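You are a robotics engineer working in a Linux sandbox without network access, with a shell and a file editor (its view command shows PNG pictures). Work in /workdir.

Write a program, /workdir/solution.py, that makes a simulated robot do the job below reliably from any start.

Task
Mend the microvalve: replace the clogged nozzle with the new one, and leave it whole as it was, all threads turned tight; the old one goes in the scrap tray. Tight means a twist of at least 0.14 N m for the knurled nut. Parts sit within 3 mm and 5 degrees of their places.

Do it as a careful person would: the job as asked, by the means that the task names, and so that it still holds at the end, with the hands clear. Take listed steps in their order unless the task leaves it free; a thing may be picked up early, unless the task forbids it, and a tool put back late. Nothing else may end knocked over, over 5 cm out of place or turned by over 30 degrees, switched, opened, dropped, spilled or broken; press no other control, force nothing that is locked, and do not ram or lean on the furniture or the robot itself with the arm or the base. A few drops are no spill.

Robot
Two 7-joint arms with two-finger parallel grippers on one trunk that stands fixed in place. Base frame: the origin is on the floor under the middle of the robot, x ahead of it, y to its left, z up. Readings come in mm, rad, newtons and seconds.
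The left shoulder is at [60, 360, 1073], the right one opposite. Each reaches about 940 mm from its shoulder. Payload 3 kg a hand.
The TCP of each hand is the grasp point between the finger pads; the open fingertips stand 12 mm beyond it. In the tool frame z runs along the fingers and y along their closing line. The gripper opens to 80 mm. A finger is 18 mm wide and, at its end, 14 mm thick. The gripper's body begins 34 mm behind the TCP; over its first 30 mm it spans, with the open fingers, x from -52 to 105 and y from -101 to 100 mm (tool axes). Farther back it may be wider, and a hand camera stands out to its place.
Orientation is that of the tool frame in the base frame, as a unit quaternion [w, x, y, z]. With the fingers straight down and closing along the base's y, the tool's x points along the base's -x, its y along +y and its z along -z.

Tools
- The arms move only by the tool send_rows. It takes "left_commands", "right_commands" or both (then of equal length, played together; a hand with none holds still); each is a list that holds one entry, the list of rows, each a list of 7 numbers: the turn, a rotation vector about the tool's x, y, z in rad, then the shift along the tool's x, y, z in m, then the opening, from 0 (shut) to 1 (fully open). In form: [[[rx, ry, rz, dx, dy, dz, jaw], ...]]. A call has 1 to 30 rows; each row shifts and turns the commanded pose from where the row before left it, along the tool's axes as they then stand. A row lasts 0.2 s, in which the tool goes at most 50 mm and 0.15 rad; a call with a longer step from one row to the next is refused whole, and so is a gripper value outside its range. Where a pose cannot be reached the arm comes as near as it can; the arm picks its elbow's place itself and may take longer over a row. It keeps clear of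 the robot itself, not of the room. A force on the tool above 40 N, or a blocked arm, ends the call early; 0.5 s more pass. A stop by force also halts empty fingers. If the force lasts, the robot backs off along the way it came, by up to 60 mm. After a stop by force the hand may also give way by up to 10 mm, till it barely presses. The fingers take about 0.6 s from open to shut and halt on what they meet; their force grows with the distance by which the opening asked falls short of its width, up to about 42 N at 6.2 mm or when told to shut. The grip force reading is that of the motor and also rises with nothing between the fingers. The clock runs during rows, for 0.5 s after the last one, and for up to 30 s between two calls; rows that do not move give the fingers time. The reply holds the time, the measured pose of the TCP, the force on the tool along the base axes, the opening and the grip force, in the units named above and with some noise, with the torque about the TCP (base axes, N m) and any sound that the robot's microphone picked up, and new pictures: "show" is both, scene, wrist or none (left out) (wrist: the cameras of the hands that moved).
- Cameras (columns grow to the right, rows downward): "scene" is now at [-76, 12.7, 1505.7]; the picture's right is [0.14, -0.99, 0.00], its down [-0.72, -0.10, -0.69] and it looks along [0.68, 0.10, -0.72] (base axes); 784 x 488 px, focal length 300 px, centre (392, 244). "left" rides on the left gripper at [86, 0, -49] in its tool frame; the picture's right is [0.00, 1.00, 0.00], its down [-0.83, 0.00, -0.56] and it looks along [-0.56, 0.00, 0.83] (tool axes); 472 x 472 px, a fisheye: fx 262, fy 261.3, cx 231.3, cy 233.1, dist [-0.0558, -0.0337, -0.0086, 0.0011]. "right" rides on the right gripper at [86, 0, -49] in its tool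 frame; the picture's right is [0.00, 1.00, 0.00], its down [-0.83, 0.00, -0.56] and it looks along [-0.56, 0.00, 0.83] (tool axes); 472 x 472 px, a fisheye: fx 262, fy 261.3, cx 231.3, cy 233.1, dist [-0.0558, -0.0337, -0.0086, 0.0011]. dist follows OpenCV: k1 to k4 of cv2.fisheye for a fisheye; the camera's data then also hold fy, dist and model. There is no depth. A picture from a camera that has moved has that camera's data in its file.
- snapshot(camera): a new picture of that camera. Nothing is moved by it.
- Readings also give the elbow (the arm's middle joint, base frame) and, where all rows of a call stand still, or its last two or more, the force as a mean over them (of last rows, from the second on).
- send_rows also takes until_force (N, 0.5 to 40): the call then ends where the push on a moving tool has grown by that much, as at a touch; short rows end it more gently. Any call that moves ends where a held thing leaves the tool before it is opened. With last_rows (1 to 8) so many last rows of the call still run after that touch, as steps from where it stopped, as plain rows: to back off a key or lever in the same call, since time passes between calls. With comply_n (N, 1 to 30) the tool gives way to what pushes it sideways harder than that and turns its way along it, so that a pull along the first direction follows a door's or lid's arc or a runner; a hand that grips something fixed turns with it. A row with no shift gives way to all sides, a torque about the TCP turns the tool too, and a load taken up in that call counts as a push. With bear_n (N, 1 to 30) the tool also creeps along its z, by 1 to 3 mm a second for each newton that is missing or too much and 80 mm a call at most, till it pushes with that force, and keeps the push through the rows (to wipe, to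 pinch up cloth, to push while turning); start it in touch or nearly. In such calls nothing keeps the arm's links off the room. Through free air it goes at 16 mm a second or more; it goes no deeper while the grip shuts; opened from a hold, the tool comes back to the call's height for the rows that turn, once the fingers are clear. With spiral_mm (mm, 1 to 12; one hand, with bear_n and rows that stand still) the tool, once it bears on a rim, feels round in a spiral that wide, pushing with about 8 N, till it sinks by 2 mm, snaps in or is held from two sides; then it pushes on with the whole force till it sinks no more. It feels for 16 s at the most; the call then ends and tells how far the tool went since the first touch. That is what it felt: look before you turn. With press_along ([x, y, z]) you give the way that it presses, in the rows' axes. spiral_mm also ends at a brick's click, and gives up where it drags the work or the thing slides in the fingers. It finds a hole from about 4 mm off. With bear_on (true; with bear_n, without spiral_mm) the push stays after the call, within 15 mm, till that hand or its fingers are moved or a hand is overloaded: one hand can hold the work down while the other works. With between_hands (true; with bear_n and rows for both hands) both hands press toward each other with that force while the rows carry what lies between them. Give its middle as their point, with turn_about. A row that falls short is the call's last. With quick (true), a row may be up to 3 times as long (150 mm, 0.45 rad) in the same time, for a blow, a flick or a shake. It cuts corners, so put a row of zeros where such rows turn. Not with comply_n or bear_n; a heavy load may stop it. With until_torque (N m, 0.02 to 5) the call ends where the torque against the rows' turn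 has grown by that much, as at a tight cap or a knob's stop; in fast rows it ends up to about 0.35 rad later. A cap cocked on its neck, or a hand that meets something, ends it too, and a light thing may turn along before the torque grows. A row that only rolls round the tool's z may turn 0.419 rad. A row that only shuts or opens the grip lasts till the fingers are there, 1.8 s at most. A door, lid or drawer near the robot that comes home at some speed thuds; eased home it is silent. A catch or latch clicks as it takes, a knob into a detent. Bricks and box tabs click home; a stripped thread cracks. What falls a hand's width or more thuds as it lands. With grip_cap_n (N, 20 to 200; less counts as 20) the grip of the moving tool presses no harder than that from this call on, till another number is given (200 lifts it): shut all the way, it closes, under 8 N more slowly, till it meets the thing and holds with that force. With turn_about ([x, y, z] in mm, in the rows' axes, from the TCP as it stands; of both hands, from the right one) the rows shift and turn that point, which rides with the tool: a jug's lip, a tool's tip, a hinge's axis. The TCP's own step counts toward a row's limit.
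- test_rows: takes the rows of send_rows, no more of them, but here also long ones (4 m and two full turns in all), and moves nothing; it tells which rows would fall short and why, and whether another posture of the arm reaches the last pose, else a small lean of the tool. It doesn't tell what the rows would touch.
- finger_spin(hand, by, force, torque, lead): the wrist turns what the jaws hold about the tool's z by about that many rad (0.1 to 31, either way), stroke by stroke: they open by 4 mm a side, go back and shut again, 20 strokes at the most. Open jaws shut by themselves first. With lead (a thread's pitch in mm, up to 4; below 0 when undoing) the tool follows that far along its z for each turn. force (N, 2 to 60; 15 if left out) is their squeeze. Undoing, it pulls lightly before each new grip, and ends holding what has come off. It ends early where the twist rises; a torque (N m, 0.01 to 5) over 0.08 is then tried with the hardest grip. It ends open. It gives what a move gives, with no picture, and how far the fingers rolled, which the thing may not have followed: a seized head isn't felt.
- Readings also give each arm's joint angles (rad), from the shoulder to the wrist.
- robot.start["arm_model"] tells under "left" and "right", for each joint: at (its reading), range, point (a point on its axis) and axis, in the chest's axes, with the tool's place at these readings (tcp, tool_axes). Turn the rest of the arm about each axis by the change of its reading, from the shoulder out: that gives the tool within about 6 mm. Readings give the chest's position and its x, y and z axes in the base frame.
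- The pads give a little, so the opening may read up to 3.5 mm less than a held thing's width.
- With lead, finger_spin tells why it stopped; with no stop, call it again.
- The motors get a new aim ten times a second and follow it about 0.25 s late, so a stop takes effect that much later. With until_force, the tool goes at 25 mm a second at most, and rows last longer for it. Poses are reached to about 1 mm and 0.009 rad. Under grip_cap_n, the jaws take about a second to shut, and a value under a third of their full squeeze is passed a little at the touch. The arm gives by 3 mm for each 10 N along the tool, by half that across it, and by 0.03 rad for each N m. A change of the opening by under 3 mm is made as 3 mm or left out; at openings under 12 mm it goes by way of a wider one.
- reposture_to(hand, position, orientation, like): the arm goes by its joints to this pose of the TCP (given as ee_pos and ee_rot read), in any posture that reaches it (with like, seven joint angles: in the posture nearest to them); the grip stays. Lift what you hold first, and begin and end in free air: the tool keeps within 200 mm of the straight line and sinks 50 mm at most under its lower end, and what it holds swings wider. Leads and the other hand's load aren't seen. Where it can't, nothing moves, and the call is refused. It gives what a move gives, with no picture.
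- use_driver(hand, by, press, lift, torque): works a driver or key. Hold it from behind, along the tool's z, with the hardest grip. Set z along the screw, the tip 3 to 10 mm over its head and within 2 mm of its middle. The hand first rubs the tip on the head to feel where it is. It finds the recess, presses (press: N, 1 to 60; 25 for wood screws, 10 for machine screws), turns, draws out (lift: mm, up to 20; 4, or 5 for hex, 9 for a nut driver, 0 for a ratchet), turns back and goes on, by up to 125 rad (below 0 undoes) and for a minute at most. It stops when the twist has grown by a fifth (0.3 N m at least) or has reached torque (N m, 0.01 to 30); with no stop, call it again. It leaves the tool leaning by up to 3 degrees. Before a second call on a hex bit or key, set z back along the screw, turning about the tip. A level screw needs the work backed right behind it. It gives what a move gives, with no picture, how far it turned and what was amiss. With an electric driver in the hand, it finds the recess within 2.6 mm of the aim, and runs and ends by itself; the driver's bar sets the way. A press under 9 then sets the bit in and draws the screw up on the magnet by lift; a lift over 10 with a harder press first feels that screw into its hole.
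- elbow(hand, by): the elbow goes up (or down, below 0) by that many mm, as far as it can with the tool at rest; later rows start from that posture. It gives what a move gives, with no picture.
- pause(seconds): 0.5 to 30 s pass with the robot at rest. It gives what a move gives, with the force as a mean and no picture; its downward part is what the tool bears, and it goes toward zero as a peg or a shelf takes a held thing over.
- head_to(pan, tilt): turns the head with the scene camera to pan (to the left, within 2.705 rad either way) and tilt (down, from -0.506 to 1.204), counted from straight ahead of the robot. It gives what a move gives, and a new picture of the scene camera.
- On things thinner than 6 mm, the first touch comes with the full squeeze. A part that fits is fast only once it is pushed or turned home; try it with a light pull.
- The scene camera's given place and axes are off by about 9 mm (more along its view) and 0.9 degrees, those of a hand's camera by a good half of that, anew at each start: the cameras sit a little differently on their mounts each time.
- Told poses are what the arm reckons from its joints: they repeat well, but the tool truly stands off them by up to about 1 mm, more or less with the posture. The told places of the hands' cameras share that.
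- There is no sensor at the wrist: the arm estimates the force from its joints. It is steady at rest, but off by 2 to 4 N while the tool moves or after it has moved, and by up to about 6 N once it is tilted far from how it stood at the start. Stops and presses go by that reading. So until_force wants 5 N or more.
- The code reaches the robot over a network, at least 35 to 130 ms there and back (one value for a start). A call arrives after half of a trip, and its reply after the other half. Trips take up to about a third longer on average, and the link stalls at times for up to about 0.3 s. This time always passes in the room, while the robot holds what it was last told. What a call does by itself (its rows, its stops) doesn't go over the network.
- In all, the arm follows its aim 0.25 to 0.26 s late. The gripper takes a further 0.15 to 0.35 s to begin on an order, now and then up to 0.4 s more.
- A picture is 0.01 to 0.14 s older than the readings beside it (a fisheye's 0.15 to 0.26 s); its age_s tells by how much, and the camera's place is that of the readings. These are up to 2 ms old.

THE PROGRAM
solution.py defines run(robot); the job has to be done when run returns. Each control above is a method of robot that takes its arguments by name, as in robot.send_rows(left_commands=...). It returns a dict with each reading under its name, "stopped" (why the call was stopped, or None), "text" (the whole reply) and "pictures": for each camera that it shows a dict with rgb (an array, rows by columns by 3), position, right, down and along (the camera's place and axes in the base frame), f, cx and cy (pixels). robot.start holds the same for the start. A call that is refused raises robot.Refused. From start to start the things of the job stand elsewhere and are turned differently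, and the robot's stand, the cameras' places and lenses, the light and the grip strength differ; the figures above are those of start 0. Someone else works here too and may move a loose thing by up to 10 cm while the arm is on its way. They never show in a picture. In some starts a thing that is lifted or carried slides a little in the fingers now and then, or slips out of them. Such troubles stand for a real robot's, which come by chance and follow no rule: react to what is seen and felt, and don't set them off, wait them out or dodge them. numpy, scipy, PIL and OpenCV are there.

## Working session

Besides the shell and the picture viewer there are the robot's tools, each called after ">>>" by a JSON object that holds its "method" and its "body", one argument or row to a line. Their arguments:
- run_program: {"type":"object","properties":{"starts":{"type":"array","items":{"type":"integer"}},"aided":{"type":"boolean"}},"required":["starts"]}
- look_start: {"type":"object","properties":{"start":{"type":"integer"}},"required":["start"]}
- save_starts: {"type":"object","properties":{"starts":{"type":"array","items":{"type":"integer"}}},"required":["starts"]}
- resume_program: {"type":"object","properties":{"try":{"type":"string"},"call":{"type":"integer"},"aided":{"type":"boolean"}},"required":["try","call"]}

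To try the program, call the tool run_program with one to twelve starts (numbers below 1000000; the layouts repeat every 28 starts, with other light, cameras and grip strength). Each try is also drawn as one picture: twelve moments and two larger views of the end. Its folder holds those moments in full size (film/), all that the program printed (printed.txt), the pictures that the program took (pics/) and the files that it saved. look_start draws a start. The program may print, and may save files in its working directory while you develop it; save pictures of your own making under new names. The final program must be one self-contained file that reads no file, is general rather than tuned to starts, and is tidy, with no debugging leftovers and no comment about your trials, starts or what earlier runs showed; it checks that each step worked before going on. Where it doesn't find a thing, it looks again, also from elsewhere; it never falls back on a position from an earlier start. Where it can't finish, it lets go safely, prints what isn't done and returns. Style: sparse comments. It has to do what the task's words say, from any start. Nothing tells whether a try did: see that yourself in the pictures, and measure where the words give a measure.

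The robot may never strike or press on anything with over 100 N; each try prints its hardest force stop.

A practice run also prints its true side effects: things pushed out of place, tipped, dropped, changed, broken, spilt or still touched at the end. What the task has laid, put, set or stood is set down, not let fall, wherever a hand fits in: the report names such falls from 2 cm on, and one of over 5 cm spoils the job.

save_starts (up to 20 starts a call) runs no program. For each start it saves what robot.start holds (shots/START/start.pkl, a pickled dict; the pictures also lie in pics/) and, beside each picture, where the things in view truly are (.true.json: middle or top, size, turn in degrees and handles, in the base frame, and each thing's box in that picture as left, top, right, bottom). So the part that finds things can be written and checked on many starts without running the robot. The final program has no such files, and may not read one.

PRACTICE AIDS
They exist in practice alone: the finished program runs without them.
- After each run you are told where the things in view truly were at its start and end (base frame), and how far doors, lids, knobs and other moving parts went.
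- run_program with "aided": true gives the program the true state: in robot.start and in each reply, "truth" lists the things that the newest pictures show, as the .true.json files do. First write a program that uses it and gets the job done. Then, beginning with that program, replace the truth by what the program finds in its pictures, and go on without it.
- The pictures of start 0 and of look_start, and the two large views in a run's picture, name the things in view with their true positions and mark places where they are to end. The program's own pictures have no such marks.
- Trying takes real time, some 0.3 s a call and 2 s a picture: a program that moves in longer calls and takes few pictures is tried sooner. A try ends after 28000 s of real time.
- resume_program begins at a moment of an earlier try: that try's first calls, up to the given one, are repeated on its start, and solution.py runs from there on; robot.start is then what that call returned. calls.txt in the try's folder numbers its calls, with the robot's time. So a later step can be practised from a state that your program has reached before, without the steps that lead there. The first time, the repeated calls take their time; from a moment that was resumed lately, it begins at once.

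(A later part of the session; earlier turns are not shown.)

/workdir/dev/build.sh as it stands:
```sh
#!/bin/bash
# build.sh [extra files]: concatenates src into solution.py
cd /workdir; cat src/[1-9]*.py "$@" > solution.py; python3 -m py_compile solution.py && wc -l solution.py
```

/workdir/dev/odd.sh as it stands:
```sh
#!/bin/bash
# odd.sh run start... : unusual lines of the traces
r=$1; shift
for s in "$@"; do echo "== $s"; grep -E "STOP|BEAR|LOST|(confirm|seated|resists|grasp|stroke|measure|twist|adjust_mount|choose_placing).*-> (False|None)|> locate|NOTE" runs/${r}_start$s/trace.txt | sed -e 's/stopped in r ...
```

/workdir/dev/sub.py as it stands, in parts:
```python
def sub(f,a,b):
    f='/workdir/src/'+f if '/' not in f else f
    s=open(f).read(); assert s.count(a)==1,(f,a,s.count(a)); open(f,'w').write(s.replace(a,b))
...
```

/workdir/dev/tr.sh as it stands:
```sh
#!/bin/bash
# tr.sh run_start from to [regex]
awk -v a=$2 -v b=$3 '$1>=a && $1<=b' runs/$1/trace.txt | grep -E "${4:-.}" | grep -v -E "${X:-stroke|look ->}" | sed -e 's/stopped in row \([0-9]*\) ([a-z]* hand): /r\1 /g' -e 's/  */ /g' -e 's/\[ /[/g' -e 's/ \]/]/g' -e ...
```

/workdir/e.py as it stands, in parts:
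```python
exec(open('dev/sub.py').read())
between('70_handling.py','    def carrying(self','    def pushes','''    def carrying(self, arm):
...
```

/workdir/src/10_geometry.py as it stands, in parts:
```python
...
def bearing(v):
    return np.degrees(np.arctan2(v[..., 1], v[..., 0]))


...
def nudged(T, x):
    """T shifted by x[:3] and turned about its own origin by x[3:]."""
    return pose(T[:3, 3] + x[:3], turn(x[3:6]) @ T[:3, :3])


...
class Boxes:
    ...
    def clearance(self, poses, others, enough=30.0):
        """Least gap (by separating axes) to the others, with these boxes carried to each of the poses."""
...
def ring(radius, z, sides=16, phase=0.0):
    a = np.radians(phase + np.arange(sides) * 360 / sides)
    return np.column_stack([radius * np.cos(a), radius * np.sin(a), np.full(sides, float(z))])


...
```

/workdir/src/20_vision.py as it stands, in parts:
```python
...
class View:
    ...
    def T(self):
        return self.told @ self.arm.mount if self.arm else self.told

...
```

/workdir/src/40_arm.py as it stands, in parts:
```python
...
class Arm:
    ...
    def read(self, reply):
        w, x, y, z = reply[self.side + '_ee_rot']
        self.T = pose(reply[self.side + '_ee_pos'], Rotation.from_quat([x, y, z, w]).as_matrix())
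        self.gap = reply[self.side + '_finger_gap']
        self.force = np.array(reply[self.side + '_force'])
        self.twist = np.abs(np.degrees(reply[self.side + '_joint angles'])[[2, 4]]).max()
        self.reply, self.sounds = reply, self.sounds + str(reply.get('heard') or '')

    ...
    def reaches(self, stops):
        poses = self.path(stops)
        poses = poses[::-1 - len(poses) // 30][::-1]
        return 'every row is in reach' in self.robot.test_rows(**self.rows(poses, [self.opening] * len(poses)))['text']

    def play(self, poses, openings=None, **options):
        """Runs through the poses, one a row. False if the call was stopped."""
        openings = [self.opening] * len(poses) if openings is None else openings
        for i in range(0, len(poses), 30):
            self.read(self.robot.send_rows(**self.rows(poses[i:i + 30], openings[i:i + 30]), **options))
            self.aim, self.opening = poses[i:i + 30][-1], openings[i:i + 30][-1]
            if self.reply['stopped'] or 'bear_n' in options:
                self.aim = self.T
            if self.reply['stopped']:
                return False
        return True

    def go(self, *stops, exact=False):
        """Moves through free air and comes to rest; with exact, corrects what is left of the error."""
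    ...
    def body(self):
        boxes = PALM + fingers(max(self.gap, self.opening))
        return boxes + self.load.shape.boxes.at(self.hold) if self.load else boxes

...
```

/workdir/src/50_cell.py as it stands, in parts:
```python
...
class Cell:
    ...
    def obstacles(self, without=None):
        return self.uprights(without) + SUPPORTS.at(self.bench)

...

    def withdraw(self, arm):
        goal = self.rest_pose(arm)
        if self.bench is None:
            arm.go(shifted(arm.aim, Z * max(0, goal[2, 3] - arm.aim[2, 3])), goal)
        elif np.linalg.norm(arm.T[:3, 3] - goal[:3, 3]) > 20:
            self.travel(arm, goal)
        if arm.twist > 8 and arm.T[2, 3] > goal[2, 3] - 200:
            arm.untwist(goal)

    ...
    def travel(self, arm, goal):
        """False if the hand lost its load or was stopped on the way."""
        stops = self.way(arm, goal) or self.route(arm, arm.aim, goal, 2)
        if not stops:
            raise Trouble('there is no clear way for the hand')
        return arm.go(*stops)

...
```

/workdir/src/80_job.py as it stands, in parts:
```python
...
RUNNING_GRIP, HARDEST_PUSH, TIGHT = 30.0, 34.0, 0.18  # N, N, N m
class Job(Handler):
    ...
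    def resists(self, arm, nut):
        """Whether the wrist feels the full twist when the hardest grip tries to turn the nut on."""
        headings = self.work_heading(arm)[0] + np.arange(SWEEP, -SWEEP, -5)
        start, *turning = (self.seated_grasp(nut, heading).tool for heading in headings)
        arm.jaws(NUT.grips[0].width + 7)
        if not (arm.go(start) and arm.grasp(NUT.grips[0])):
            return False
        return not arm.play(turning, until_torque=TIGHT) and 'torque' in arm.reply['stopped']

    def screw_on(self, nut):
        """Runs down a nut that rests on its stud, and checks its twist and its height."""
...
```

View /workdir/runs/057_start596/film.png

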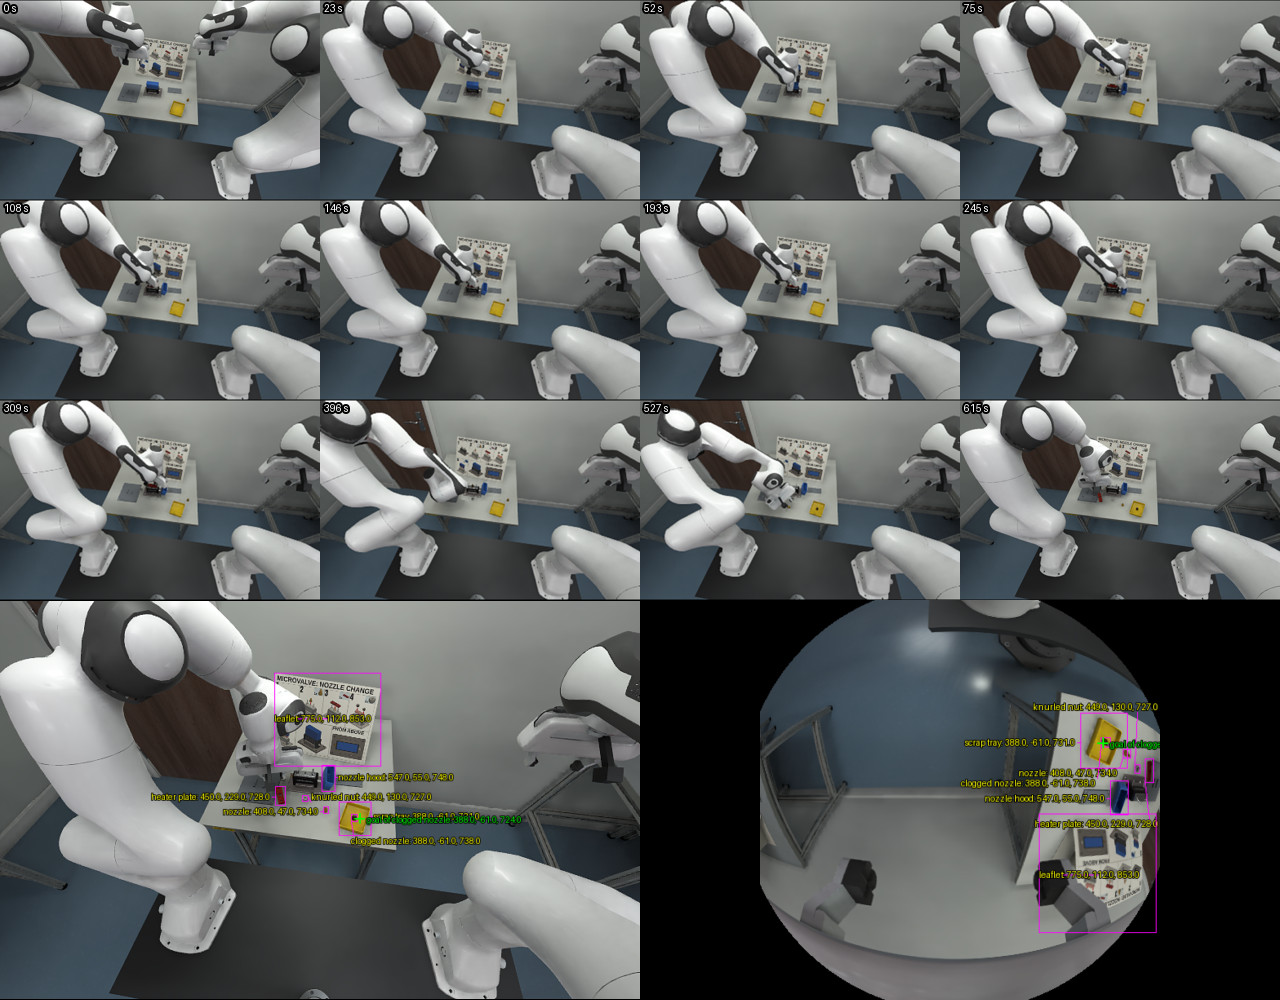

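```bash
cd /workdir; W=210 N=400 X="stroke" dev/tr.sh 057_start596 470 556 | awk '{k=$0; sub(/^ *[0-9]+ /,"",k)} !s[k]++' | head -40; grep -n -i "force on\|STOP" runs/057_start600/trace.txt | grep -v " feel \|TEXT r[0-9]* the force on the tool changed" | cut -c1-220 | sed 's/  */ /g' | head
```

```text
 473 NOTE DROP new nozzle <[3.3 -102.6 134.4] h-103 p-20>
 474 HEARD thud
 478 > locate new nozzle
 481 look -> v25 <[-1. -114.4 73.5] h-90 p0>
 485 look -> v26 <[-12.3 -137. 70.1] h-15 p0>
 485 measure new nozzle (v25,v26) [-24.9 -133.7 11.6] -> (1.0,<[-28.2 -135.2 8.5] y-120 t105@160>) m0.98 err[0.9 -0.5 1.8] dyaw19 tt103
 485 choose_grasp -> (113.0,L,<[-21.9 -137.4 16.] h-20 p-0> open33 grip17 hold[6.7 -0. 7.5]) 
 489 confirm new nozzle v27 -> True <[-28.2 -135.2 8.5] y-120 t105@160> err[0.8 -0.5 1.8] dyaw19 tt103
 493 feel <[-21.9 -137.5 16.] h-20 p-0> 7 -> False <[-21.6 -137.5 16.1] h-20 p-0> j3 gap34.0 
 496 grasp grip17 -> True <[-21.7 -137.5 16.1] h-20 p-0> j3 gap18.6 
 497 > put_aside L
 497 choose_grasp -> (94.6,L,<[82.8 -105.5 17.7] h-30 p5> open41 grip12 hold[-7.7 0. 9.9]) 
 497 choose_grasp -> (66.6,L,<[-8. -150. 15.4] h-0 p20> open34 grip17 hold[4.2 -0. 5.8]) 
 497 choose_grasp -> (107.3,L,<[53.6 -152.9 15.9] h-121 p30> open40 grip17 hold[6. 0. 6.9]) 
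 497 choose_grasp -> (65.8,L,<[-8.6 -148.6 15.4] h45 p20> open34 grip17 hold[4.2 -0. 5.8]) 
 497 choose_grasp -> (67.5,L,<[90. -108. 15.4] h90 p20> open34 grip17 hold[4.2 0. 5.8]) 
 497 choose_grasp -> (69.2,L,<[68.6 -151.4 15.4] h-135 p20> open34 grip17 hold[4.2 0. 5.8]) 
 497 choose_grasp -> (70.9,L,<[266.8 -26.8 17.2] h-45 p-45> open34 grip17 hold[-9.3 0. 3.]) 
 497 choose_grasp -> (68.1,L,<[270. -32. 15.4] h-90 p20> open34 grip17 hold[4.2 -0. 5.8]) 
 497 > set_down L <[-1.9 -150. 14.8] h0 p-10>
 510 feel <[-1.9 -150. 6.8] h0 p-10> 6 -> True <[-1.9 -150. 16.4] h-0 p-10> j17 gap18.1 r10 the force on the to 
 514 look -> v28 <[3.7 -150.2 67.8] h0 p-0>
 519 look -> v29 <[-5.6 -162.2 70.8] h-90 p-0>
 519 measure new nozzle (v28,v29) [-5.8 -148.4 11.6] -> (1.0,<[-8.5 -148.3 8.5] y0 t90@-180>) m0.96 err[0.8 -0.1 0.8] dyaw0 tt90
 519 choose_grasp -> (89.7,L,<[-4. -148.2 16.1] h-180 p-50> open34 grip17 hold[-8.7 -0. 1.4]) 
 530 confirm new nozzle v30 -> True <[-10.2 -148.1 8.5] y1 t90@-179> err[1. 1.6 0.8] dyaw1 tt90
 536 feel <[-5.7 -148. 16.1] h-179 p-50> 7 -> False <[-6.5 -148.1 15.5] h-179 p-50> j125 gap32.2 
 538 grasp grip17 -> True <[-6.5 -147.9 15.6] h-180 p-50> j125 gap18.6 
 540 choose_grasp -> (1.2,L,<[90. -110. 14.5] h-30 p0> open31 grip17 hold[0. 0. 0.]) 
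 540 > set_down L <[94. -116.9 15.5] h120 p20>
 548 feel <[94. -116.9 7.5] h120 p20> 6 -> True <[94.2 -116.1 15.9] h120 p20> j133 gap18.6 r11 the force on the to 
 550 > withdraw L
 550 NOTE unreachable L <[-299.4 -184.3 402.7] h90 p-0>
 552 NOTE unreachable L <[80.8 -99.9 73.3] h135 p-0>
 552 NOTE unreachable L <[83.5 -97.7 73.3] h120 p-0>
 552 NOTE unreachable L <[78.6 -102.6 73.3] h150 p-0>
 552 NOTE unreachable L <[86.7 -96.4 73.3] h105 p-0>
 552 NOTE unreachable L <[90.2 -95.9 73.3] h90 p-0>
 552 NOTE unreachable L <[93.6 -96.4 73.3] h75 p-0>
 552 NOTE unreachable L <[96.8 -97.7 73.3] h60 p-0>
16: 46 TEXT stopped in row 10 (left hand): the force on the tool changed by as much as was asked; the commanded pose now lies on the row's line, as far along as the tool got
149: 495 TEXT stopped in row 3 (left hand): the force on the tool passed its limit at 40 N (the readings are from after the stop); the commanded pose is now the measured one
150: 495 BEAR <[-82.6 55.4 30.9] h-90 p-10> j21 gap0.0 f[ 2.4 -1.5 -0.6] stopped in row 3 (left hand): the force on the too ["left joints allow a turn about the tool's z of: [2.269, -5.061]", 'stops so far: 1, the
167: 529 BEAR <[-61.4 112.2 13.9] h-90 p-10> j23 gap0.0 f[ 0.1 -1. -0.3] ["left joints allow a turn about the tool's z of: [2.094, -5.061]", 'stops so far: 1, the hardest at 40 N']
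307: 940 TEXT stopped in row 2 (left hand): the torque grew by the amount asked; the commanded pose is now the measured one
308: 940 resists L nut -> True <[ 30.5 0.2 100. ] h52 p0> j3 gap19.8 f[ 1.2 -0.2 0.5] stopped in row 2 (left hand): the torque grew by t he amount asked; the commanded pose is now the measured one
384: 1211 resists L nut -> True <[-29.5 -0.1 100.6] h52 p-0> j1 gap20.2 f[ 1.1 1. -0.8] stopped in row 2 (left hand): the torque grew by t he amount asked; the commanded pose is now the measured one
```

```bash
cd /workdir; grep -E " 5(4[7-9]|5[0-4])\.[0-9] s" runs/057_start596/calls.txt | grep -v test_rows; W=210 N=30 X="stroke|unreach" dev/tr.sh 057_start600 470 535; python3 dev/mkresume.py 057_start596 30 'arm=job.main; job.new.T=None; P=lambda: print(fmt(arm.T), np.degrees(arm.reply["left_joint angles"]).round(), [l for l in arm.reply["text"].split("\n") if "reach" in l]); P(); goal=job.rest_pose(arm); st=job.route(arm, arm.aim, goal, 2); print([fmt(s) for s in st]); [(print(arm.go(s)), P()) for s in st]'
```

```text
266 547.6 s send_rows
267 548.9 s send_rows
268 550.5 s send_rows
272 551.6 s send_rows
306 554.4 s send_rows
 470 look -> v23 <[-72.5 71.1 73.2] h-30 p-0>
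 475 look -> v24 <[-83.9 108.4 89.9] h90 p0>
 475 measure new nozzle (v23,v24) [-84.1 49.9 11.6] -> (1.0,<[-84.6 44.8 8.1] y-110 t105@-110>) m0.99 err[-0.6 -0.6 0.9] dyaw-23 tt103
 475 choose_grasp -> (inf,None,None) 
 475 > drag_free new nozzle
 475 choose_grasp -> (110.2,L,<[-59.3 106.6 15.6] h70 p10> open34 grip17 hold[7.9 0. 6.2]) 
 475 choose_grasp -> (110.1,L,<[-47.8 134.3 15.6] h70 p10> open34 grip17 hold[7.9 0. 6.2]) 
 475 choose_grasp -> (110.1,L,<[-82.2 141.2 15.6] h70 p10> open34 grip17 hold[7.9 0. 6.2]) 
 475 choose_grasp -> (110.1,L,<[-82.2 111.2 15.6] h70 p10> open34 grip17 hold[7.9 0. 6.2]) 
 475 choose_grasp -> (112.4,L,<[-69.9 81.2 17.2] h70 p-0> open34 grip17 hold[9.2 0. 9.2]) 
 475 choose_grasp -> (113.0,L,<[-80.6 85.8 17.2] h70 p-0> open34 grip17 hold[11.7 0. 9.2]) 
 494 feel <[-84.6 51.6 19.4] h-90 p-10> -> True <[-84.1 52.5 30.8] h-90 p-10> j21 gap0.0 r7 F 
 495 TEXT r3 Fl passed its limit at 40 N (the readings are from after the stop); the commanded pose is now the measured one
 495 BEAR <[-82.6 55.4 30.9] h-90 p-10> j21 gap0.0 r3 F ["left joints allow a turn about the tool's z of: [2.269, -5.061]", 'stops so far: 1, the hardest at 40 N', 'r3 the force on the tool passed its limit at 
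 497 > locate new nozzle
 499 look -> v25 <[-78.5 36. 66.8] h-75 p-0>
 504 look -> v26 <[-90.9 47.6 103.9] h30 p0>
 504 measure new nozzle (v25,v26) [-82.7 52.1 11.6] -> (0.9,<[-83.9 46.5 8.5] y71 t90@-109>) m0.92 err[-0.9 0.1 0.3] dyaw-30 tt90
 504 choose_grasp -> (inf,None,None) 
 504 > drag_free new nozzle
 504 choose_grasp -> (67.2,L,<[-60.2 103.8 15.4] h71 p20> open34 grip17 hold[4.2 0. 5.8]) 
 504 choose_grasp -> (67.1,L,<[-83.1 138.4 15.4] h71 p20> open34 grip17 hold[4.2 0. 5.8]) 
 504 choose_grasp -> (67.1,L,<[-48.7 131.5 15.4] h71 p20> open34 grip17 hold[4.2 0. 5.8]) 
 504 choose_grasp -> (67.1,L,<[-83.2 108.4 15.4] h71 p20> open34 grip17 hold[4.2 0. 5.8]) 
 504 choose_grasp -> (105.3,L,<[-69.3 83.2 13.] h71 p-0> open34 grip17 hold[9.5 0. 4.5]) 
 504 choose_grasp -> (69.1,L,<[-116.8 134. 15.4] h71 p20> open34 grip17 hold[6.6 0. 4.9]) 
 504 choose_grasp -> (105.7,L,<[-80. 87.9 13.] h71 p-0> open34 grip17 hold[12. 0. 4.5]) 
 504 choose_grasp -> (81.1,L,<[-109.4 106. 15.4] h41 p20> open40 grip17 hold[4.2 0. 5.8]) 
 504 choose_grasp -> (133.0,L,<[-89.5 87.4 15.4] h56 p-20> open36 grip17 hold[11.3 0. 11.4]) 
 526 feel <[-83.9 53.3 19.6] h-90 p-10> -> True <[-83.7 53.1 30.3] h-90 p-10> j25 gap0.0 r6 F 
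2018 solution.py
```

>>> {"method": "resume_program", "body": {
  "try": "057_start596",
  "call": 268,
  "aided": true
}}

```text
start 596: the program ran to its end; ended at 555 s after 4 calls; force stops 0; side effects: none; picture: runs/058_start596/film.png
truly, at the start (base frame, mm): nozzle middle [480.0, -137.0, 734.0], turned -73.0 degrees; nozzle hood middle [523.0, 140.0, 802.0], turned -90.0 degrees; scrap top [388.0, -61.0, 724.0], turned 168.0 degrees; leaflet middle [775.0, 112.0, 853.0], turned -96.0 degrees; scrap tray middle [388.0, -61.0, 731.0], turned 168.0 degrees
truly, at the end (base frame, mm): nozzle middle [408.0, 47.0, 734.0], turned -150.0 degrees; heater plate middle [450.0, 229.0, 728.0], turned -157.0 degrees; nozzle hood middle [547.0, 55.0, 748.0], turned 5.0 degrees; knurled nut middle [449.0, 130.0, 727.0], turned -56.0 degrees; clogged nozzle middle [388.0, -61.0, 738.0], turned -120.0 degrees; scrap top [388.0, -61.0, 724.0], turned 168.0 degrees; scrap tray middle [388.0, -61.0, 731.0], turned 168.0 degrees; leaflet middle [775.0, 112.0, 853.0], turned -96.0 degrees
<[  94.2 -116.8   56.3] h120 p20> [ 57.  41.   0. 111. 140. -33. -59.] []
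['<[  94.2 -116.8  402.7] h120 p20>', '<[-299.4 -184.1  402.7] h90 p-0>', '<[-299.4 -184.1  402.7] h90 p-0>']
False
<[  93.3 -117.1  100.8] h120 p20> [ 71.  37. -20. 111. 164. -32. -82.] ['left hand out of reach, approached as far as the arm can: row 2 (row 2: joint 5, 6 at its end (1 is at the shoulder); short by 24.0 mm and 0.0 rad)']
False
<[ -12.3 -135.9  181.1] h112 p15> [  64.   14.  -22.  130.  163.  -33. -101.] ['left hand out of reach, approached as far as the arm can: row 5 (row 5: joint 5, 6 at its end (1 is at the shoulder); short by 34.0 mm and 0.052 rad)']
False
<[ -31.1 -138.9  192.3] h110 p15> [  62.   10.  -22.  133.  162.  -32. -105.] ['left hand out of reach, approached as far as the arm can: row 1 (row 1: joint 5, 6 at its end (1 is at the shoulder); short by 12.0 mm and 0.017 rad)']
```

```bash
cd /workdir; python3 - <<'E'
exec(open('dev/sub.py').read())
sub('40_arm.py', '''one a row. False if the call was stopped."""''', '''one a row. False if the call was stopped or fell short."""''')
sub('40_arm.py', """            if self.reply['stopped'] or 'bear_n' in options:
                self.aim = self.T
            if self.reply['stopped']:
                return False
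""", """            cut_short = self.reply['stopped'] or 'out of reach' in self.reply['text']
            if cut_short or 'bear_n' in options:
                self.aim = self.T
            if cut_short:
                return False
""")
sub('80_job.py', """        return not arm.play(turning, until_torque=TIGHT) and 'torque' in arm.reply['stopped']
""", """        arm.play(turning, until_torque=TIGHT)
        return 'torque' in (arm.reply['stopped'] or '')
""")
sub('50_cell.py', """    def withdraw(self, arm):
""", '''    def climb(self, arm, height):
        """Works the hand up to that height step by step, shifting and leaning it where it cannot rise straight."""
        ways = [0 * Z, *ring(1, 0, 4, bearing(arm.shoulder - arm.T[:3, 3]))]
        for _ in range(int((height - arm.T[2, 3]) // 30) + 1):
            steps = [nudged(arm.aim, [*30 * (way + Z), *12 * lean]) for lean in ways for way in ways]
            now, *gaps = arm.body().clearance([arm.aim, *steps], self.obstacles(), 14)
            step = next((T for T, gap in zip(steps, gaps) if gap >= now and arm.reaches([T])), None)
            if step is None:
                return
            arm.go(step)

    def withdraw(self, arm):
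''')
sub('50_cell.py', """ > 20:
            self.travel(arm, goal)
""", """ > 20 and not self.travel(arm, goal):
            self.climb(arm, goal[2, 3] - 120)
""")
E
python3 dev/mkresume.py 057_start596 30 'job.new.T=job.bench@pose((90,-110,14.5)); job.new.lost=True; job.hood.tumbled=True; job.hood.lost=True; [s() for _, s in list(job.steps())[6:]]; job.clear_hands()'
```

```text
2031 solution.py
```

>>> {"method": "resume_program", "body": {
  "try": "057_start596",
  "call": 268,
  "aided": true
}}

```text
start 596: the program ran to its end; ended at 1369 s after 445 calls; force stops 0; side effects: none; picture: runs/059_start596/film.png
truly, at the start (base frame, mm): nozzle middle [480.0, -137.0, 734.0], turned -73.0 degrees; nozzle hood middle [523.0, 140.0, 802.0], turned -90.0 degrees; scrap top [388.0, -61.0, 724.0], turned 168.0 degrees; leaflet middle [775.0, 112.0, 853.0], turned -96.0 degrees; scrap tray middle [388.0, -61.0, 731.0], turned 168.0 degrees
truly, at the end (base frame, mm): nozzle hood middle [523.0, 140.0, 802.0], turned -90.0 degrees; clogged nozzle middle [388.0, -61.0, 738.0], turned -120.0 degrees; scrap top [388.0, -61.0, 724.0], turned 168.0 degrees
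```

```bash
cd /workdir; W=170 N=14 X="stroke" dev/tr.sh 059_start596 548 600; W=130 N=30 dev/odd.sh 059 596 | grep -v unreach; cat runs/059_start596/calls.txt | sed -n '269,290p' | tr '\n' ';'
```

```text
 552 > put_on new nozzle
 552 > locate new nozzle
 552 > withdraw L
 552 NOTE unreachable L <[-299.4 -184.1 402.7] h90 p-0>
 552 NOTE unreachable L <[-299.4 -184.1 402.7] h90 p-0>
 552 NOTE unreachable L <[-299.4 -184.1 402.7] h90 p-0>
 553 STOP <[93.3 -117.1 101.1] h120 p20> j164 gap32.6 
 553 NOTE unreachable L <[93.3 -117.1 131.1] h120 p20>
 554 NOTE unreachable L <[72.9 -139.7 161.2] h120 p20>
 556 NOTE unreachable L <[52.3 -162.2 190.2] h120 p20>
 556 NOTE unreachable L <[32.2 -184.5 190.2] h120 p20>
 556 NOTE unreachable L <[74.6 -182.2 190.2] h120 p20>
 556 NOTE unreachable L <[72.3 -139.9 190.2] h120 p20>
 556 NOTE unreachable L <[30. -142.1 190.2] h120 p20>
== 596
 552 > locate new nozzle
 553 STOP <[ 93.3 -117.1 101.1] h120 p20> j164 gap32.6 f[0.2 0.1 1.4] 
269 551.5 s pause;270 551.6 s test_rows;271 551.6 s test_rows;272 551.7 s test_rows;273 552.7 s send_rows;274 552.7 s test_rows;275 552.8 s test_rows;276 554.3 s send_rows;277 554.4 s test_rows;278 554.4 s test_rows;279 556.1 s send_rows;280 556.1 s test_rows;281 556.2 s test_rows;282 556.2 s test_rows;283 556.3 s test_rows;284 556.3 s test_rows;285 556.4 s test_rows;286 556.4 s test_rows;287 556.5 s test_rows;288 556.5 s test_rows;289 556.6 s test_rows;290 556.6 s test_rows;
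```

```bash
cd /workdir; W=150 N=40 X="stroke|unreach|choose|feel|look ->" dev/tr.sh 059_start596 556 1400 "untwist|STOP|locate|HEARD|resists|touch_top|seated"
```

```text
 571 untwist <[-299.4 -184.1 402.7] h90 p-0> -> None NOTE twist 0
 608 seated new nozzle -> True 
 633 > locate heater plate
 668 seated heater plate -> True 
 822 resists L nut -> True <[29.5 -0.1 100.4] h52 p0> j12 gap20.4 r2 the torque grew by t he amount asked; the commanded pose is now the measured one
 835 touch_top L [29.9 -0.1 99.] -90.2 -> 819.1 
 862 > locate nut
 1028 resists L nut -> True <[-30.6 -0.3 100.] h50 p-0> j17 gap20.5 r2 the torque grew by t he amount asked; the commanded pose is now the measured on
 1040 touch_top L [-30.2 -0.2 99.] -90.2 -> 819.4 
 1040 > locate hood
 1086 > locate hood
 1134 > locate hood
 1142 untwist <[-299.4 -184.1 402.7] h90 p-0> -> None NOTE twist 1
 1163 touch_top L [-9.2 -150. 47.] -195.3 -> 768.1 
 1181 STOP <[-0.3 0.4 151.4] h-0 p-0> j1 gap0.0 r9 the held thing left 
 1182 > locate hood
 1237 > locate hood
 1289 > locate hood
 1297 untwist <[-299.4 -184.1 402.7] h90 p-0> -> None NOTE twist 0
 1317 touch_top L [-9.4 -149.1 47.] -179.4 -> 768.1 
 1343 HEARD snap
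 1355 touch_top L [0. 0. 106.] -90.2 -> 826.3 
 1368 untwist <[-299.4 -184.1 402.7] h90 p-0> -> None NOTE twist 1
```

```bash
cd /workdir; rm -rf src_v2; cp -r src src_v2; dev/build.sh dev/trace.py dev/drops.py; df -h /workdir | tail -1
```

```text
2043 solution.py
/dev/vda        252G   14G   68G  18% /
```

>>> {"method": "run_program", "body": {
  "starts": [617,618,620,623,625,627,629,632,636,637,640,642],
  "aided": true
}}

```text
start 617: the program ran to its end; ended at 698 s after 309 calls; force stops 0; side effects: none; picture: runs/060_start617/film.png
truly, at the start (base frame, mm): nozzle middle [580.0, -13.0, 728.0], turned 165.0 degrees; nozzle hood middle [660.0, 9.0, 802.0], turned -45.0 degrees; scrap top [656.0, -159.0, 724.0], turned 111.0 degrees; leaflet middle [736.0, 216.0, 853.0], turned -45.0 degrees; scrap tray middle [656.0, -159.0, 731.0], turned 111.0 degrees
truly, at the end (base frame, mm): nozzle middle [765.0, 37.0, 727.0], turned -43.0 degrees; heater plate middle [762.0, -17.0, 724.0], turned -142.0 degrees; nozzle hood middle [660.0, 9.0, 802.0], turned -45.0 degrees; knurled nut middle [616.0, 76.0, 729.0], turned 161.0 degrees; knurled nut middle [774.0, -175.0, 727.0], turned 91.0 degrees; clogged nozzle middle [658.0, -162.0, 732.0], turned 90.0 degrees; scrap top [656.0, -159.0, 724.0], turned 111.0 degrees
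truly, parts that move: door lever turns from 0 (shut) to 40 (open) degrees: -0 at the start, -0 to -0 on the way, -0 at the end
FAIL seat the new nozzle Trouble('the new nozzle could not be picked up')

start 618: the program ran to its end; ended at 1133 s after 523 calls; force stops 0; side effects: none; picture: runs/060_start618/film.png
truly, at the start (base frame, mm): nozzle middle [671.0, 99.0, 728.0], turned -103.0 degrees; nozzle hood middle [624.0, 45.0, 802.0], turned -45.0 degrees; scrap top [593.0, -126.0, 724.0], turned -8.0 degrees; scrap tray middle [593.0, -126.0, 731.0], turned -8.0 degrees; leaflet middle [830.0, 124.0, 853.0], turned -47.0 degrees
truly, at the end (base frame, mm): nozzle hood middle [624.0, 45.0, 802.0], turned -45.0 degrees; clogged nozzle middle [593.0, -127.0, 738.0], turned -60.0 degrees; scrap top [593.0, -126.0, 724.0], turned -8.0 degrees

start 620: the program ran to its end; ended at 1435 s after 577 calls; force stops 0; side effects: none; picture: runs/060_start620/film.png
truly, at the start (base frame, mm): nozzle middle [504.0, 57.0, 737.0], turned -12.0 degrees; nozzle hood middle [624.0, 45.0, 802.0], turned -45.0 degrees; scrap top [689.0, -137.0, 724.0], turned -69.0 degrees; scrap tray middle [689.0, -137.0, 731.0], turned -69.0 degrees; leaflet middle [854.0, 140.0, 853.0], turned -44.0 degrees
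truly, at the end (base frame, mm): nozzle middle [625.0, 45.0, 800.0], turned 14.0 degrees; nozzle hood middle [624.0, 45.0, 802.0], turned -45.0 degrees; clogged nozzle middle [689.0, -136.0, 732.0], turned -29.0 degrees; scrap top [689.0, -137.0, 724.0], turned -69.0 degrees

start 623: the program ran to its end; ended at 1137 s after 492 calls; force stops 0; side effects: none; picture: runs/060_start623/film.png
truly, at the start (base frame, mm): nozzle middle [872.0, -193.0, 734.0], turned -121.0 degrees; nozzle hood middle [660.0, 9.0, 802.0], turned -45.0 degrees; scrap top [753.0, -179.0, 724.0], turned -32.0 degrees; scrap tray middle [753.0, -179.0, 731.0], turned -32.0 degrees; leaflet middle [807.0, 242.0, 853.0], turned -61.0 degrees
truly, at the end (base frame, mm): heater plate middle [660.0, 10.0, 800.0], turned -46.0 degrees; nozzle hood middle [660.0, 9.0, 802.0], turned -45.0 degrees; knurled nut middle [639.0, 30.0, 812.0], turned -133.0 degrees; knurled nut middle [681.0, -12.0, 812.0], turned 156.0 degrees; clogged nozzle middle [755.0, -180.0, 732.0], turned -120.0 degrees; scrap top [753.0, -178.0, 724.0], turned -32.0 degrees
truly, parts that move: door lever turns from 0 (shut) to 40 (open) degrees: -0 at the start, -0 to -0 on the way, -0 at the end

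start 625: the program ran to its end; ended at 1161 s after 503 calls; force stops 0; side effects: none; picture: runs/060_start625/film.png
truly, at the start (base frame, mm): nozzle middle [859.0, -46.0, 734.0], turned 27.0 degrees; nozzle hood middle [660.0, 9.0, 802.0], turned -45.0 degrees; scrap top [680.0, -170.0, 724.0], turned -168.0 degrees; leaflet middle [776.0, 251.0, 853.0], turned -31.0 degrees; scrap tray middle [680.0, -170.0, 731.0], turned -168.0 degrees
truly, at the end (base frame, mm): nozzle middle [660.0, 10.0, 800.0], turned -105.0 degrees; nozzle hood middle [660.0, 9.0, 802.0], turned -45.0 degrees; clogged nozzle middle [682.0, -173.0, 732.0], turned 166.0 degrees; scrap top [680.0, -170.0, 724.0], turned -169.0 degrees

start 627: the program ran to its end; ended at 1266 s after 604 calls; force stops 0; side effects: none; picture: runs/060_start627/film.png
truly, at the start (base frame, mm): nozzle middle [614.0, 147.0, 734.0], turned -167.0 degrees; nozzle hood middle [660.0, 80.0, 802.0], turned -45.0 degrees; scrap top [654.0, -65.0, 724.0], turned -23.0 degrees; scrap tray middle [654.0, -65.0, 731.0], turned -23.0 degrees; leaflet middle [873.0, 215.0, 853.0], turned -48.0 degrees
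truly, at the end (base frame, mm): nozzle middle [660.0, 80.0, 800.0], turned -105.0 degrees; nozzle hood middle [660.0, 80.0, 802.0], turned -45.0 degrees; clogged nozzle middle [657.0, -64.0, 731.0], turned -38.0 degrees; scrap top [654.0, -65.0, 724.0], turned -23.0 degrees

start 629: the program ran to its end; ended at 1137 s after 520 calls; force stops 0; side effects: none; picture: runs/060_start629/film.png
truly, at the start (base frame, mm): nozzle middle [731.0, -88.0, 734.0], turned 126.0 degrees; nozzle hood middle [660.0, 9.0, 802.0], turned -45.0 degrees; scrap top [609.0, -156.0, 724.0], turned -30.0 degrees; leaflet middle [796.0, 195.0, 853.0], turned -45.0 degrees; scrap tray middle [609.0, -156.0, 731.0], turned -30.0 degrees
truly, at the end (base frame, mm): nozzle hood middle [660.0, 9.0, 802.0], turned -45.0 degrees; clogged nozzle middle [582.0, -163.0, 738.0], turned 173.0 degrees; scrap top [608.0, -158.0, 724.0], turned -30.0 degrees
truly, parts that move: door lever turns from 0 (shut) to 40 (open) degrees: -0 at the start, -0 to -0 on the way, -0 at the end

start 632: the program ran to its end; ended at 1152 s after 511 calls; force stops 0; side effects: none; picture: runs/060_start632/film.png
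truly, at the start (base frame, mm): nozzle middle [746.0, 12.0, 740.0], turned 171.0 degrees; nozzle hood middle [589.0, 80.0, 802.0], turned -45.0 degrees; scrap top [560.0, -80.0, 724.0], turned -29.0 degrees; leaflet middle [712.0, 311.0, 853.0], turned -48.0 degrees; scrap tray middle [560.0, -80.0, 731.0], turned -29.0 degrees
truly, at the end (base frame, mm): nozzle middle [589.0, 80.0, 800.0], turned -105.0 degrees; nozzle hood middle [589.0, 80.0, 802.0], turned -45.0 degrees; clogged nozzle middle [562.0, -80.0, 738.0], turned 180.0 degrees; scrap top [560.0, -80.0, 724.0], turned -29.0 degrees

start 636: the program ran to its end; ended at 1475 s after 651 calls; force stops 0; side effects: none; picture: runs/060_start636/film.png
truly, at the start (base frame, mm): nozzle middle [466.0, 121.0, 728.0], turned -165.0 degrees; nozzle hood middle [523.0, 40.0, 802.0], turned -90.0 degrees; scrap top [389.0, -117.0, 724.0], turned -69.0 degrees; leaflet middle [723.0, 2.0, 853.0], turned -97.0 degrees
truly, at the end (base frame, mm): nozzle middle [523.0, 41.0, 801.0], turned 149.0 degrees; nozzle hood middle [523.0, 40.0, 802.0], turned -90.0 degrees; clogged nozzle middle [386.0, -123.0, 731.0], turned -57.0 degrees; scrap top [389.0, -117.0, 724.0], turned -69.0 degrees
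FAIL screw the first nut on tight Trouble('the nut could not be picked up')

start 637: the program ran to its end; ended at 1398 s after 639 calls; force stops 0; side effects: none; picture: runs/060_start637/film.png
truly, at the start (base frame, mm): nozzle middle [679.0, 73.0, 730.0], turned -119.0 degrees; nozzle hood middle [766.0, 45.0, 802.0], turned -45.0 degrees; scrap top [830.0, -150.0, 724.0], turned -29.0 degrees; scrap tray middle [830.0, -150.0, 731.0], turned -29.0 degrees
truly, at the end (base frame, mm): heater plate middle [765.0, 45.0, 800.0], turned -46.0 degrees; nozzle hood middle [766.0, 45.0, 802.0], turned -45.0 degrees; knurled nut middle [745.0, 66.0, 812.0], turned 153.0 degrees; clogged nozzle middle [835.0, -151.0, 738.0], turned -106.0 degrees; scrap top [830.0, -150.0, 724.0], turned -29.0 degrees

start 640: the program ran to its end; ended at 1252 s after 598 calls; force stops 0; side effects: none; picture: runs/060_start640/film.png
truly, at the start (base frame, mm): nozzle middle [645.0, 29.0, 734.0], turned -106.0 degrees; nozzle hood middle [523.0, 40.0, 802.0], turned -90.0 degrees; scrap top [392.0, -115.0, 724.0], turned -29.0 degrees; scrap tray middle [392.0, -115.0, 731.0], turned -29.0 degrees; leaflet middle [798.0, 88.0, 853.0], turned -90.0 degrees
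truly, at the end (base frame, mm): nozzle middle [523.0, 40.0, 800.0], turned 90.0 degrees; nozzle hood middle [523.0, 40.0, 802.0], turned -90.0 degrees; clogged nozzle middle [392.0, -117.0, 738.0], turned -15.0 degrees; scrap top [392.0, -115.0, 724.0], turned -29.0 degrees

start 642: the program ran to its end; ended at 510 s after 233 calls; force stops 0; side effects: none; picture: runs/060_start642/film.png
truly, at the start (base frame, mm): nozzle middle [667.0, 114.0, 742.0], turned 29.0 degrees; nozzle hood middle [695.0, 45.0, 802.0], turned -45.0 degrees; scrap top [598.0, -37.0, 724.0], turned -39.0 degrees; leaflet middle [864.0, 248.0, 853.0], turned -65.0 degrees; scrap tray middle [598.0, -37.0, 731.0], turned -39.0 degrees
truly, at the end (base frame, mm): nozzle middle [667.0, 114.0, 742.0], turned 29.0 degrees; heater plate middle [891.0, 5.0, 732.0], turned -12.0 degrees; nozzle hood middle [695.0, 45.0, 802.0], turned -45.0 degrees; knurled nut middle [794.0, -210.0, 727.0], turned 45.0 degrees; knurled nut middle [648.0, 85.0, 735.0], turned -34.0 degrees; scrap top [598.0, -37.0, 724.0], turned -39.0 degrees
FAIL take the heater plate off Trouble('the heater plate was not found')
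```

```bash
cd /workdir; X="stroke|unreach|look ->" ; export X; echo == 617; W=170 N=200 dev/tr.sh 060_start617 380 640 | grep -A100 "DROP heater" | grep -v "choose_grasp -> ([0-9]" | head -40; echo == 642;  W=170 N=200 dev/tr.sh 060_start642 300 480 | grep -A100 "DROP heater" | head -24
```

```text
== 617
== 642
 373 NOTE DROP heater plate <[104.6 8. 142.] h30 p14>
 374 HEARD thud
 378 > locate heater plate
 389 confirm hood v15 -> True <[149.4 -88.1 23.] y-15 t0@33> err[0.5 1.2 -1.2] dyaw-0 tt0
 392 confirm scrap tray v16 -> True <[-13.7 -126.4 11.] y6 t0@6> err[-1.9 1.5 -0.2] dyaw-0 tt0
 396 confirm scrap tray v17 -> True <[-11.2 -125.7 11.] y6 t0@6> err[0.3 0.3 -0.2] dyaw0 tt0
 400 confirm scrap tray v18 -> False <[-11.2 -125.7 11.] y6 t0@6> err[0.3 0.3 -0.2] dyaw0 tt0
 404 confirm scrap tray v19 -> True <[-10.2 -126.3 11.] y6 t0@6> err[0.6 -0.8 -0.2] dyaw-0 tt0
 407 confirm scrap tray v20 -> True <[-10.4 -125.3 11.] y6 t0@6> err[1.1 -0. -0.2] dyaw-0 tt0
 412 confirm scrap tray v21 -> True <[-11. -127.8 11.] y5 t0@5> err[-1. -1.3 -0.2] dyaw-1 tt0
 415 confirm scrap tray v22 -> True <[-13.3 -125.9 11.] y6 t0@6> err[-1.3 1.7 -0.2] dyaw-0 tt0
 420 confirm scrap tray v23 -> True <[-13. -124.9 11.] y6 t0@6> err[-0.4 2.1 -0.2] dyaw0 tt0
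 424 confirm scrap tray v24 -> True <[-9.5 -125.6 11.] y6 t0@6> err[1.6 -0.8 -0.2] dyaw-0 tt0
 429 confirm scrap tray v25 -> True <[-9.3 -125.5 11.] y6 t0@6> err[1.9 -0.9 -0.2] dyaw-0 tt0
 432 confirm scrap tray v26 -> True <[-9.7 -130. 11.] y5 t0@5> err[-1.6 -3.8 -0.2] dyaw-1 tt0
 437 confirm scrap tray v27 -> False <[-9.7 -130. 11.] y5 t0@5> err[-1.6 -3.8 -0.2] dyaw-1 tt0
 437 NOTE Traceback (most recent call last):
 437 NOTE FAIL take the heater plate off the heater plate was not found
 437 > clear_hands
 438 > withdraw L
 439 > withdraw R
 448 > snap_on_hood
 448 > put_on hood
 448 choose_grasp -> (1.8,R,<[149.4 -88.1 34.] h165 p0> open48 grip34 hold[0. 0. 11.]) 
```

```bash
cd /workdir; X="stroke|unreach|look ->" ; export X; grep -n "DROP\|FAIL" runs/060_start636/trace.txt | cut -c1-100;  W=170 N=300 dev/tr.sh 060_start636 880 1400 | grep -B45 FAIL | grep -v "choose_grasp -> ([0-9]" | head -40
```

```text
28:   76    NOTE DROP hood <[-81.1  69.9 105.6] h68 p-28>
63:  216    NOTE DROP nut <[-85.7 -41.2  99.8] h163 p23>
143:  491    NOTE DROP heater plate <[ 81.9 -67.8 104. ] h129 p-12>
152:  519   NOTE DROP clogged nozzle <[ 19.7 -85.  123.9] h-68 p-8>
195:  614     NOTE DROP new nozzle <[-83.3 -65.3 132. ] h-161 p1>
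431: 1336  NOTE FAIL screw the first nut on tight the nut could not be picked up
 1074 > put_on nut
 1074 choose_grasp -> (inf,None,None) 
 1074 > drag_free nut
 1074 > locate nut
 1100 measure nut (v68,v69) [-76.5 19. 10.3] -> (0,None) m0.00
 1107 measure nut (v68,v69,v70) [-76.5 19. 10.3] -> (0.5,<[-76.6 21. 10.3] y-2 t90@-2>) m0.48 err[1.1 -0.2 0.2] dyaw28 tt90
 1107 choose_grasp -> (inf,None,None) 
 1107 > drag_free nut
 1107 > locate nut
 1135 measure nut (v71,v72) [-75.7 21. 18.3] -> (0,None) m0.00
 1140 measure nut (v71,v72,v73) [-75.7 21. 18.3] -> (0.5,<[-76.7 20.1 10.3] y-2 t90@-2>) m0.49 err[0.1 -0.1 0.2] dyaw28 tt90
 1140 choose_grasp -> (inf,None,None) 
 1140 > drag_free nut
 1140 > locate nut
 1166 measure nut (v74,v75) [-75.2 19.5 18.3] -> (0,None) m0.00
 1173 measure nut (v74,v75,v76) [-75.2 19.5 18.3] -> (0.5,<[-76.7 20.2 10.3] y-2 t90@-2>) m0.48 err[0.2 -0.1 0.2] dyaw28 tt90
 1173 choose_grasp -> (inf,None,None) 
 1173 > drag_free nut
 1173 > locate nut
 1201 measure nut (v77,v78) [-76.2 22.8 18.3] -> (0,None) m0.00
 1207 measure nut (v77,v78,v79) [-76.2 22.8 18.3] -> (0.4,<[-77.1 20.2 10.3] y-2 t90@-2>) m0.44 err[0.3 0.3 0.2] dyaw28 tt90
 1207 choose_grasp -> (inf,None,None) 
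 1207 > drag_free nut
 1207 > locate nut
 1232 measure nut (v80,v81) [-77.2 20.3 10.3] -> (0,None) m0.00
 1238 measure nut (v80,v81,v82) [-77.2 20.3 10.3] -> (0.4,<[-76.6 20.7 10.3] y-2 t90@-2>) m0.43 err[0.7 -0.2 0.2] dyaw28 tt90
 1238 choose_grasp -> (inf,None,None) 
 1238 > drag_free nut
 1238 > locate nut
 1264 measure nut (v83,v84) [-76.3 14.5 10.3] -> (0,None) m0.00
 1269 measure nut (v83,v84,v85) [-76.3 14.5 10.3] -> (0.5,<[-77.2 20. 10.3] y-2 t90@-2>) m0.49 err[0. 0.3 0.2] dyaw28 tt90
 1269 choose_grasp -> (inf,None,None) 
 1269 > drag_free nut
 1269 > locate nut
 1293 measure nut (v86,v87) [-77.3 19.8 9.8] -> (0,None) m0.00
 1300 measure nut (v86,v87,v88) [-77.3 19.8 9.8] -> (0.5,<[-76.9 19.9 10.3] y-2 t90@-2>) m0.46 err[-0. 0. 0.2] dyaw28 tt90
 1300 choose_grasp -> (inf,None,None) 
 1300 > drag_free nut
 1300 > locate nut
 1325 measure nut (v89,v90) [-75.7 21. 18.3] -> (0,None) m0.00
```

```bash
cd /workdir; ls; wc -l src/*.py; ls runs | tail -15; cat dev/build.sh; cat dev/tr.sh; cat dev/odd.sh
```

```text
__pycache__
a.png
b.png
dev
e.py
ov0.png
ov1.png
pics
runs
shots
solution.py
src
src_v1
src_v2
start0
t.py
t2.py
tab.py
  158 src/10_geometry.py
  169 src/20_vision.py
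  145 src/30_things.py
  168 src/40_arm.py
  138 src/50_cell.py
  461 src/60_finding.py
  367 src/70_handling.py
  307 src/80_job.py
 1913 total
057_start613
058_start596
059_start596
060_start617
060_start618
060_start620
060_start623
060_start625
060_start627
060_start629
060_start632
060_start636
060_start637
060_start640
060_start642
#!/bin/bash
# build.sh [extra files]: concatenates src into solution.py
cd /workdir; cat src/[1-9]*.py "$@" > solution.py; python3 -m py_compile solution.py && wc -l solution.py
#!/bin/bash
# tr.sh run_start from to [regex]
awk -v a=$2 -v b=$3 '$1>=a && $1<=b' runs/$1/trace.txt | grep -E "${4:-.}" | grep -v -E "${X:-stroke|look ->}" | sed -e 's/stopped in row \([0-9]*\) ([a-z]* hand): /r\1 /g' -e 's/  */ /g' -e 's/\[ /[/g' -e 's/ \]/]/g' -e 's/ f\[[^]]*\]//' -e 's/the force on the too/F/' -e 's/truetilt/tt/' | cut -c1-${W:-160} | head -${N:-40}
#!/bin/bash
# odd.sh run start... : unusual lines of the traces
r=$1; shift
for s in "$@"; do echo "== $s"; grep -E "STOP|BEAR|LOST|(confirm|seated|resists|grasp|stroke|measure|twist|adjust_mount|choose_placing).*-> (False|None)|> locate|NOTE" runs/${r}_start$s/trace.txt | sed -e 's/stopped in row \([0-9]*\) ([a-z]* hand): /r\1 /g' -e 's/\["[a-z]* joints allow[^"]*", //' -e 's/  */ /g' | cut -c1-${W:-170} | head -${N:-30}; done
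```

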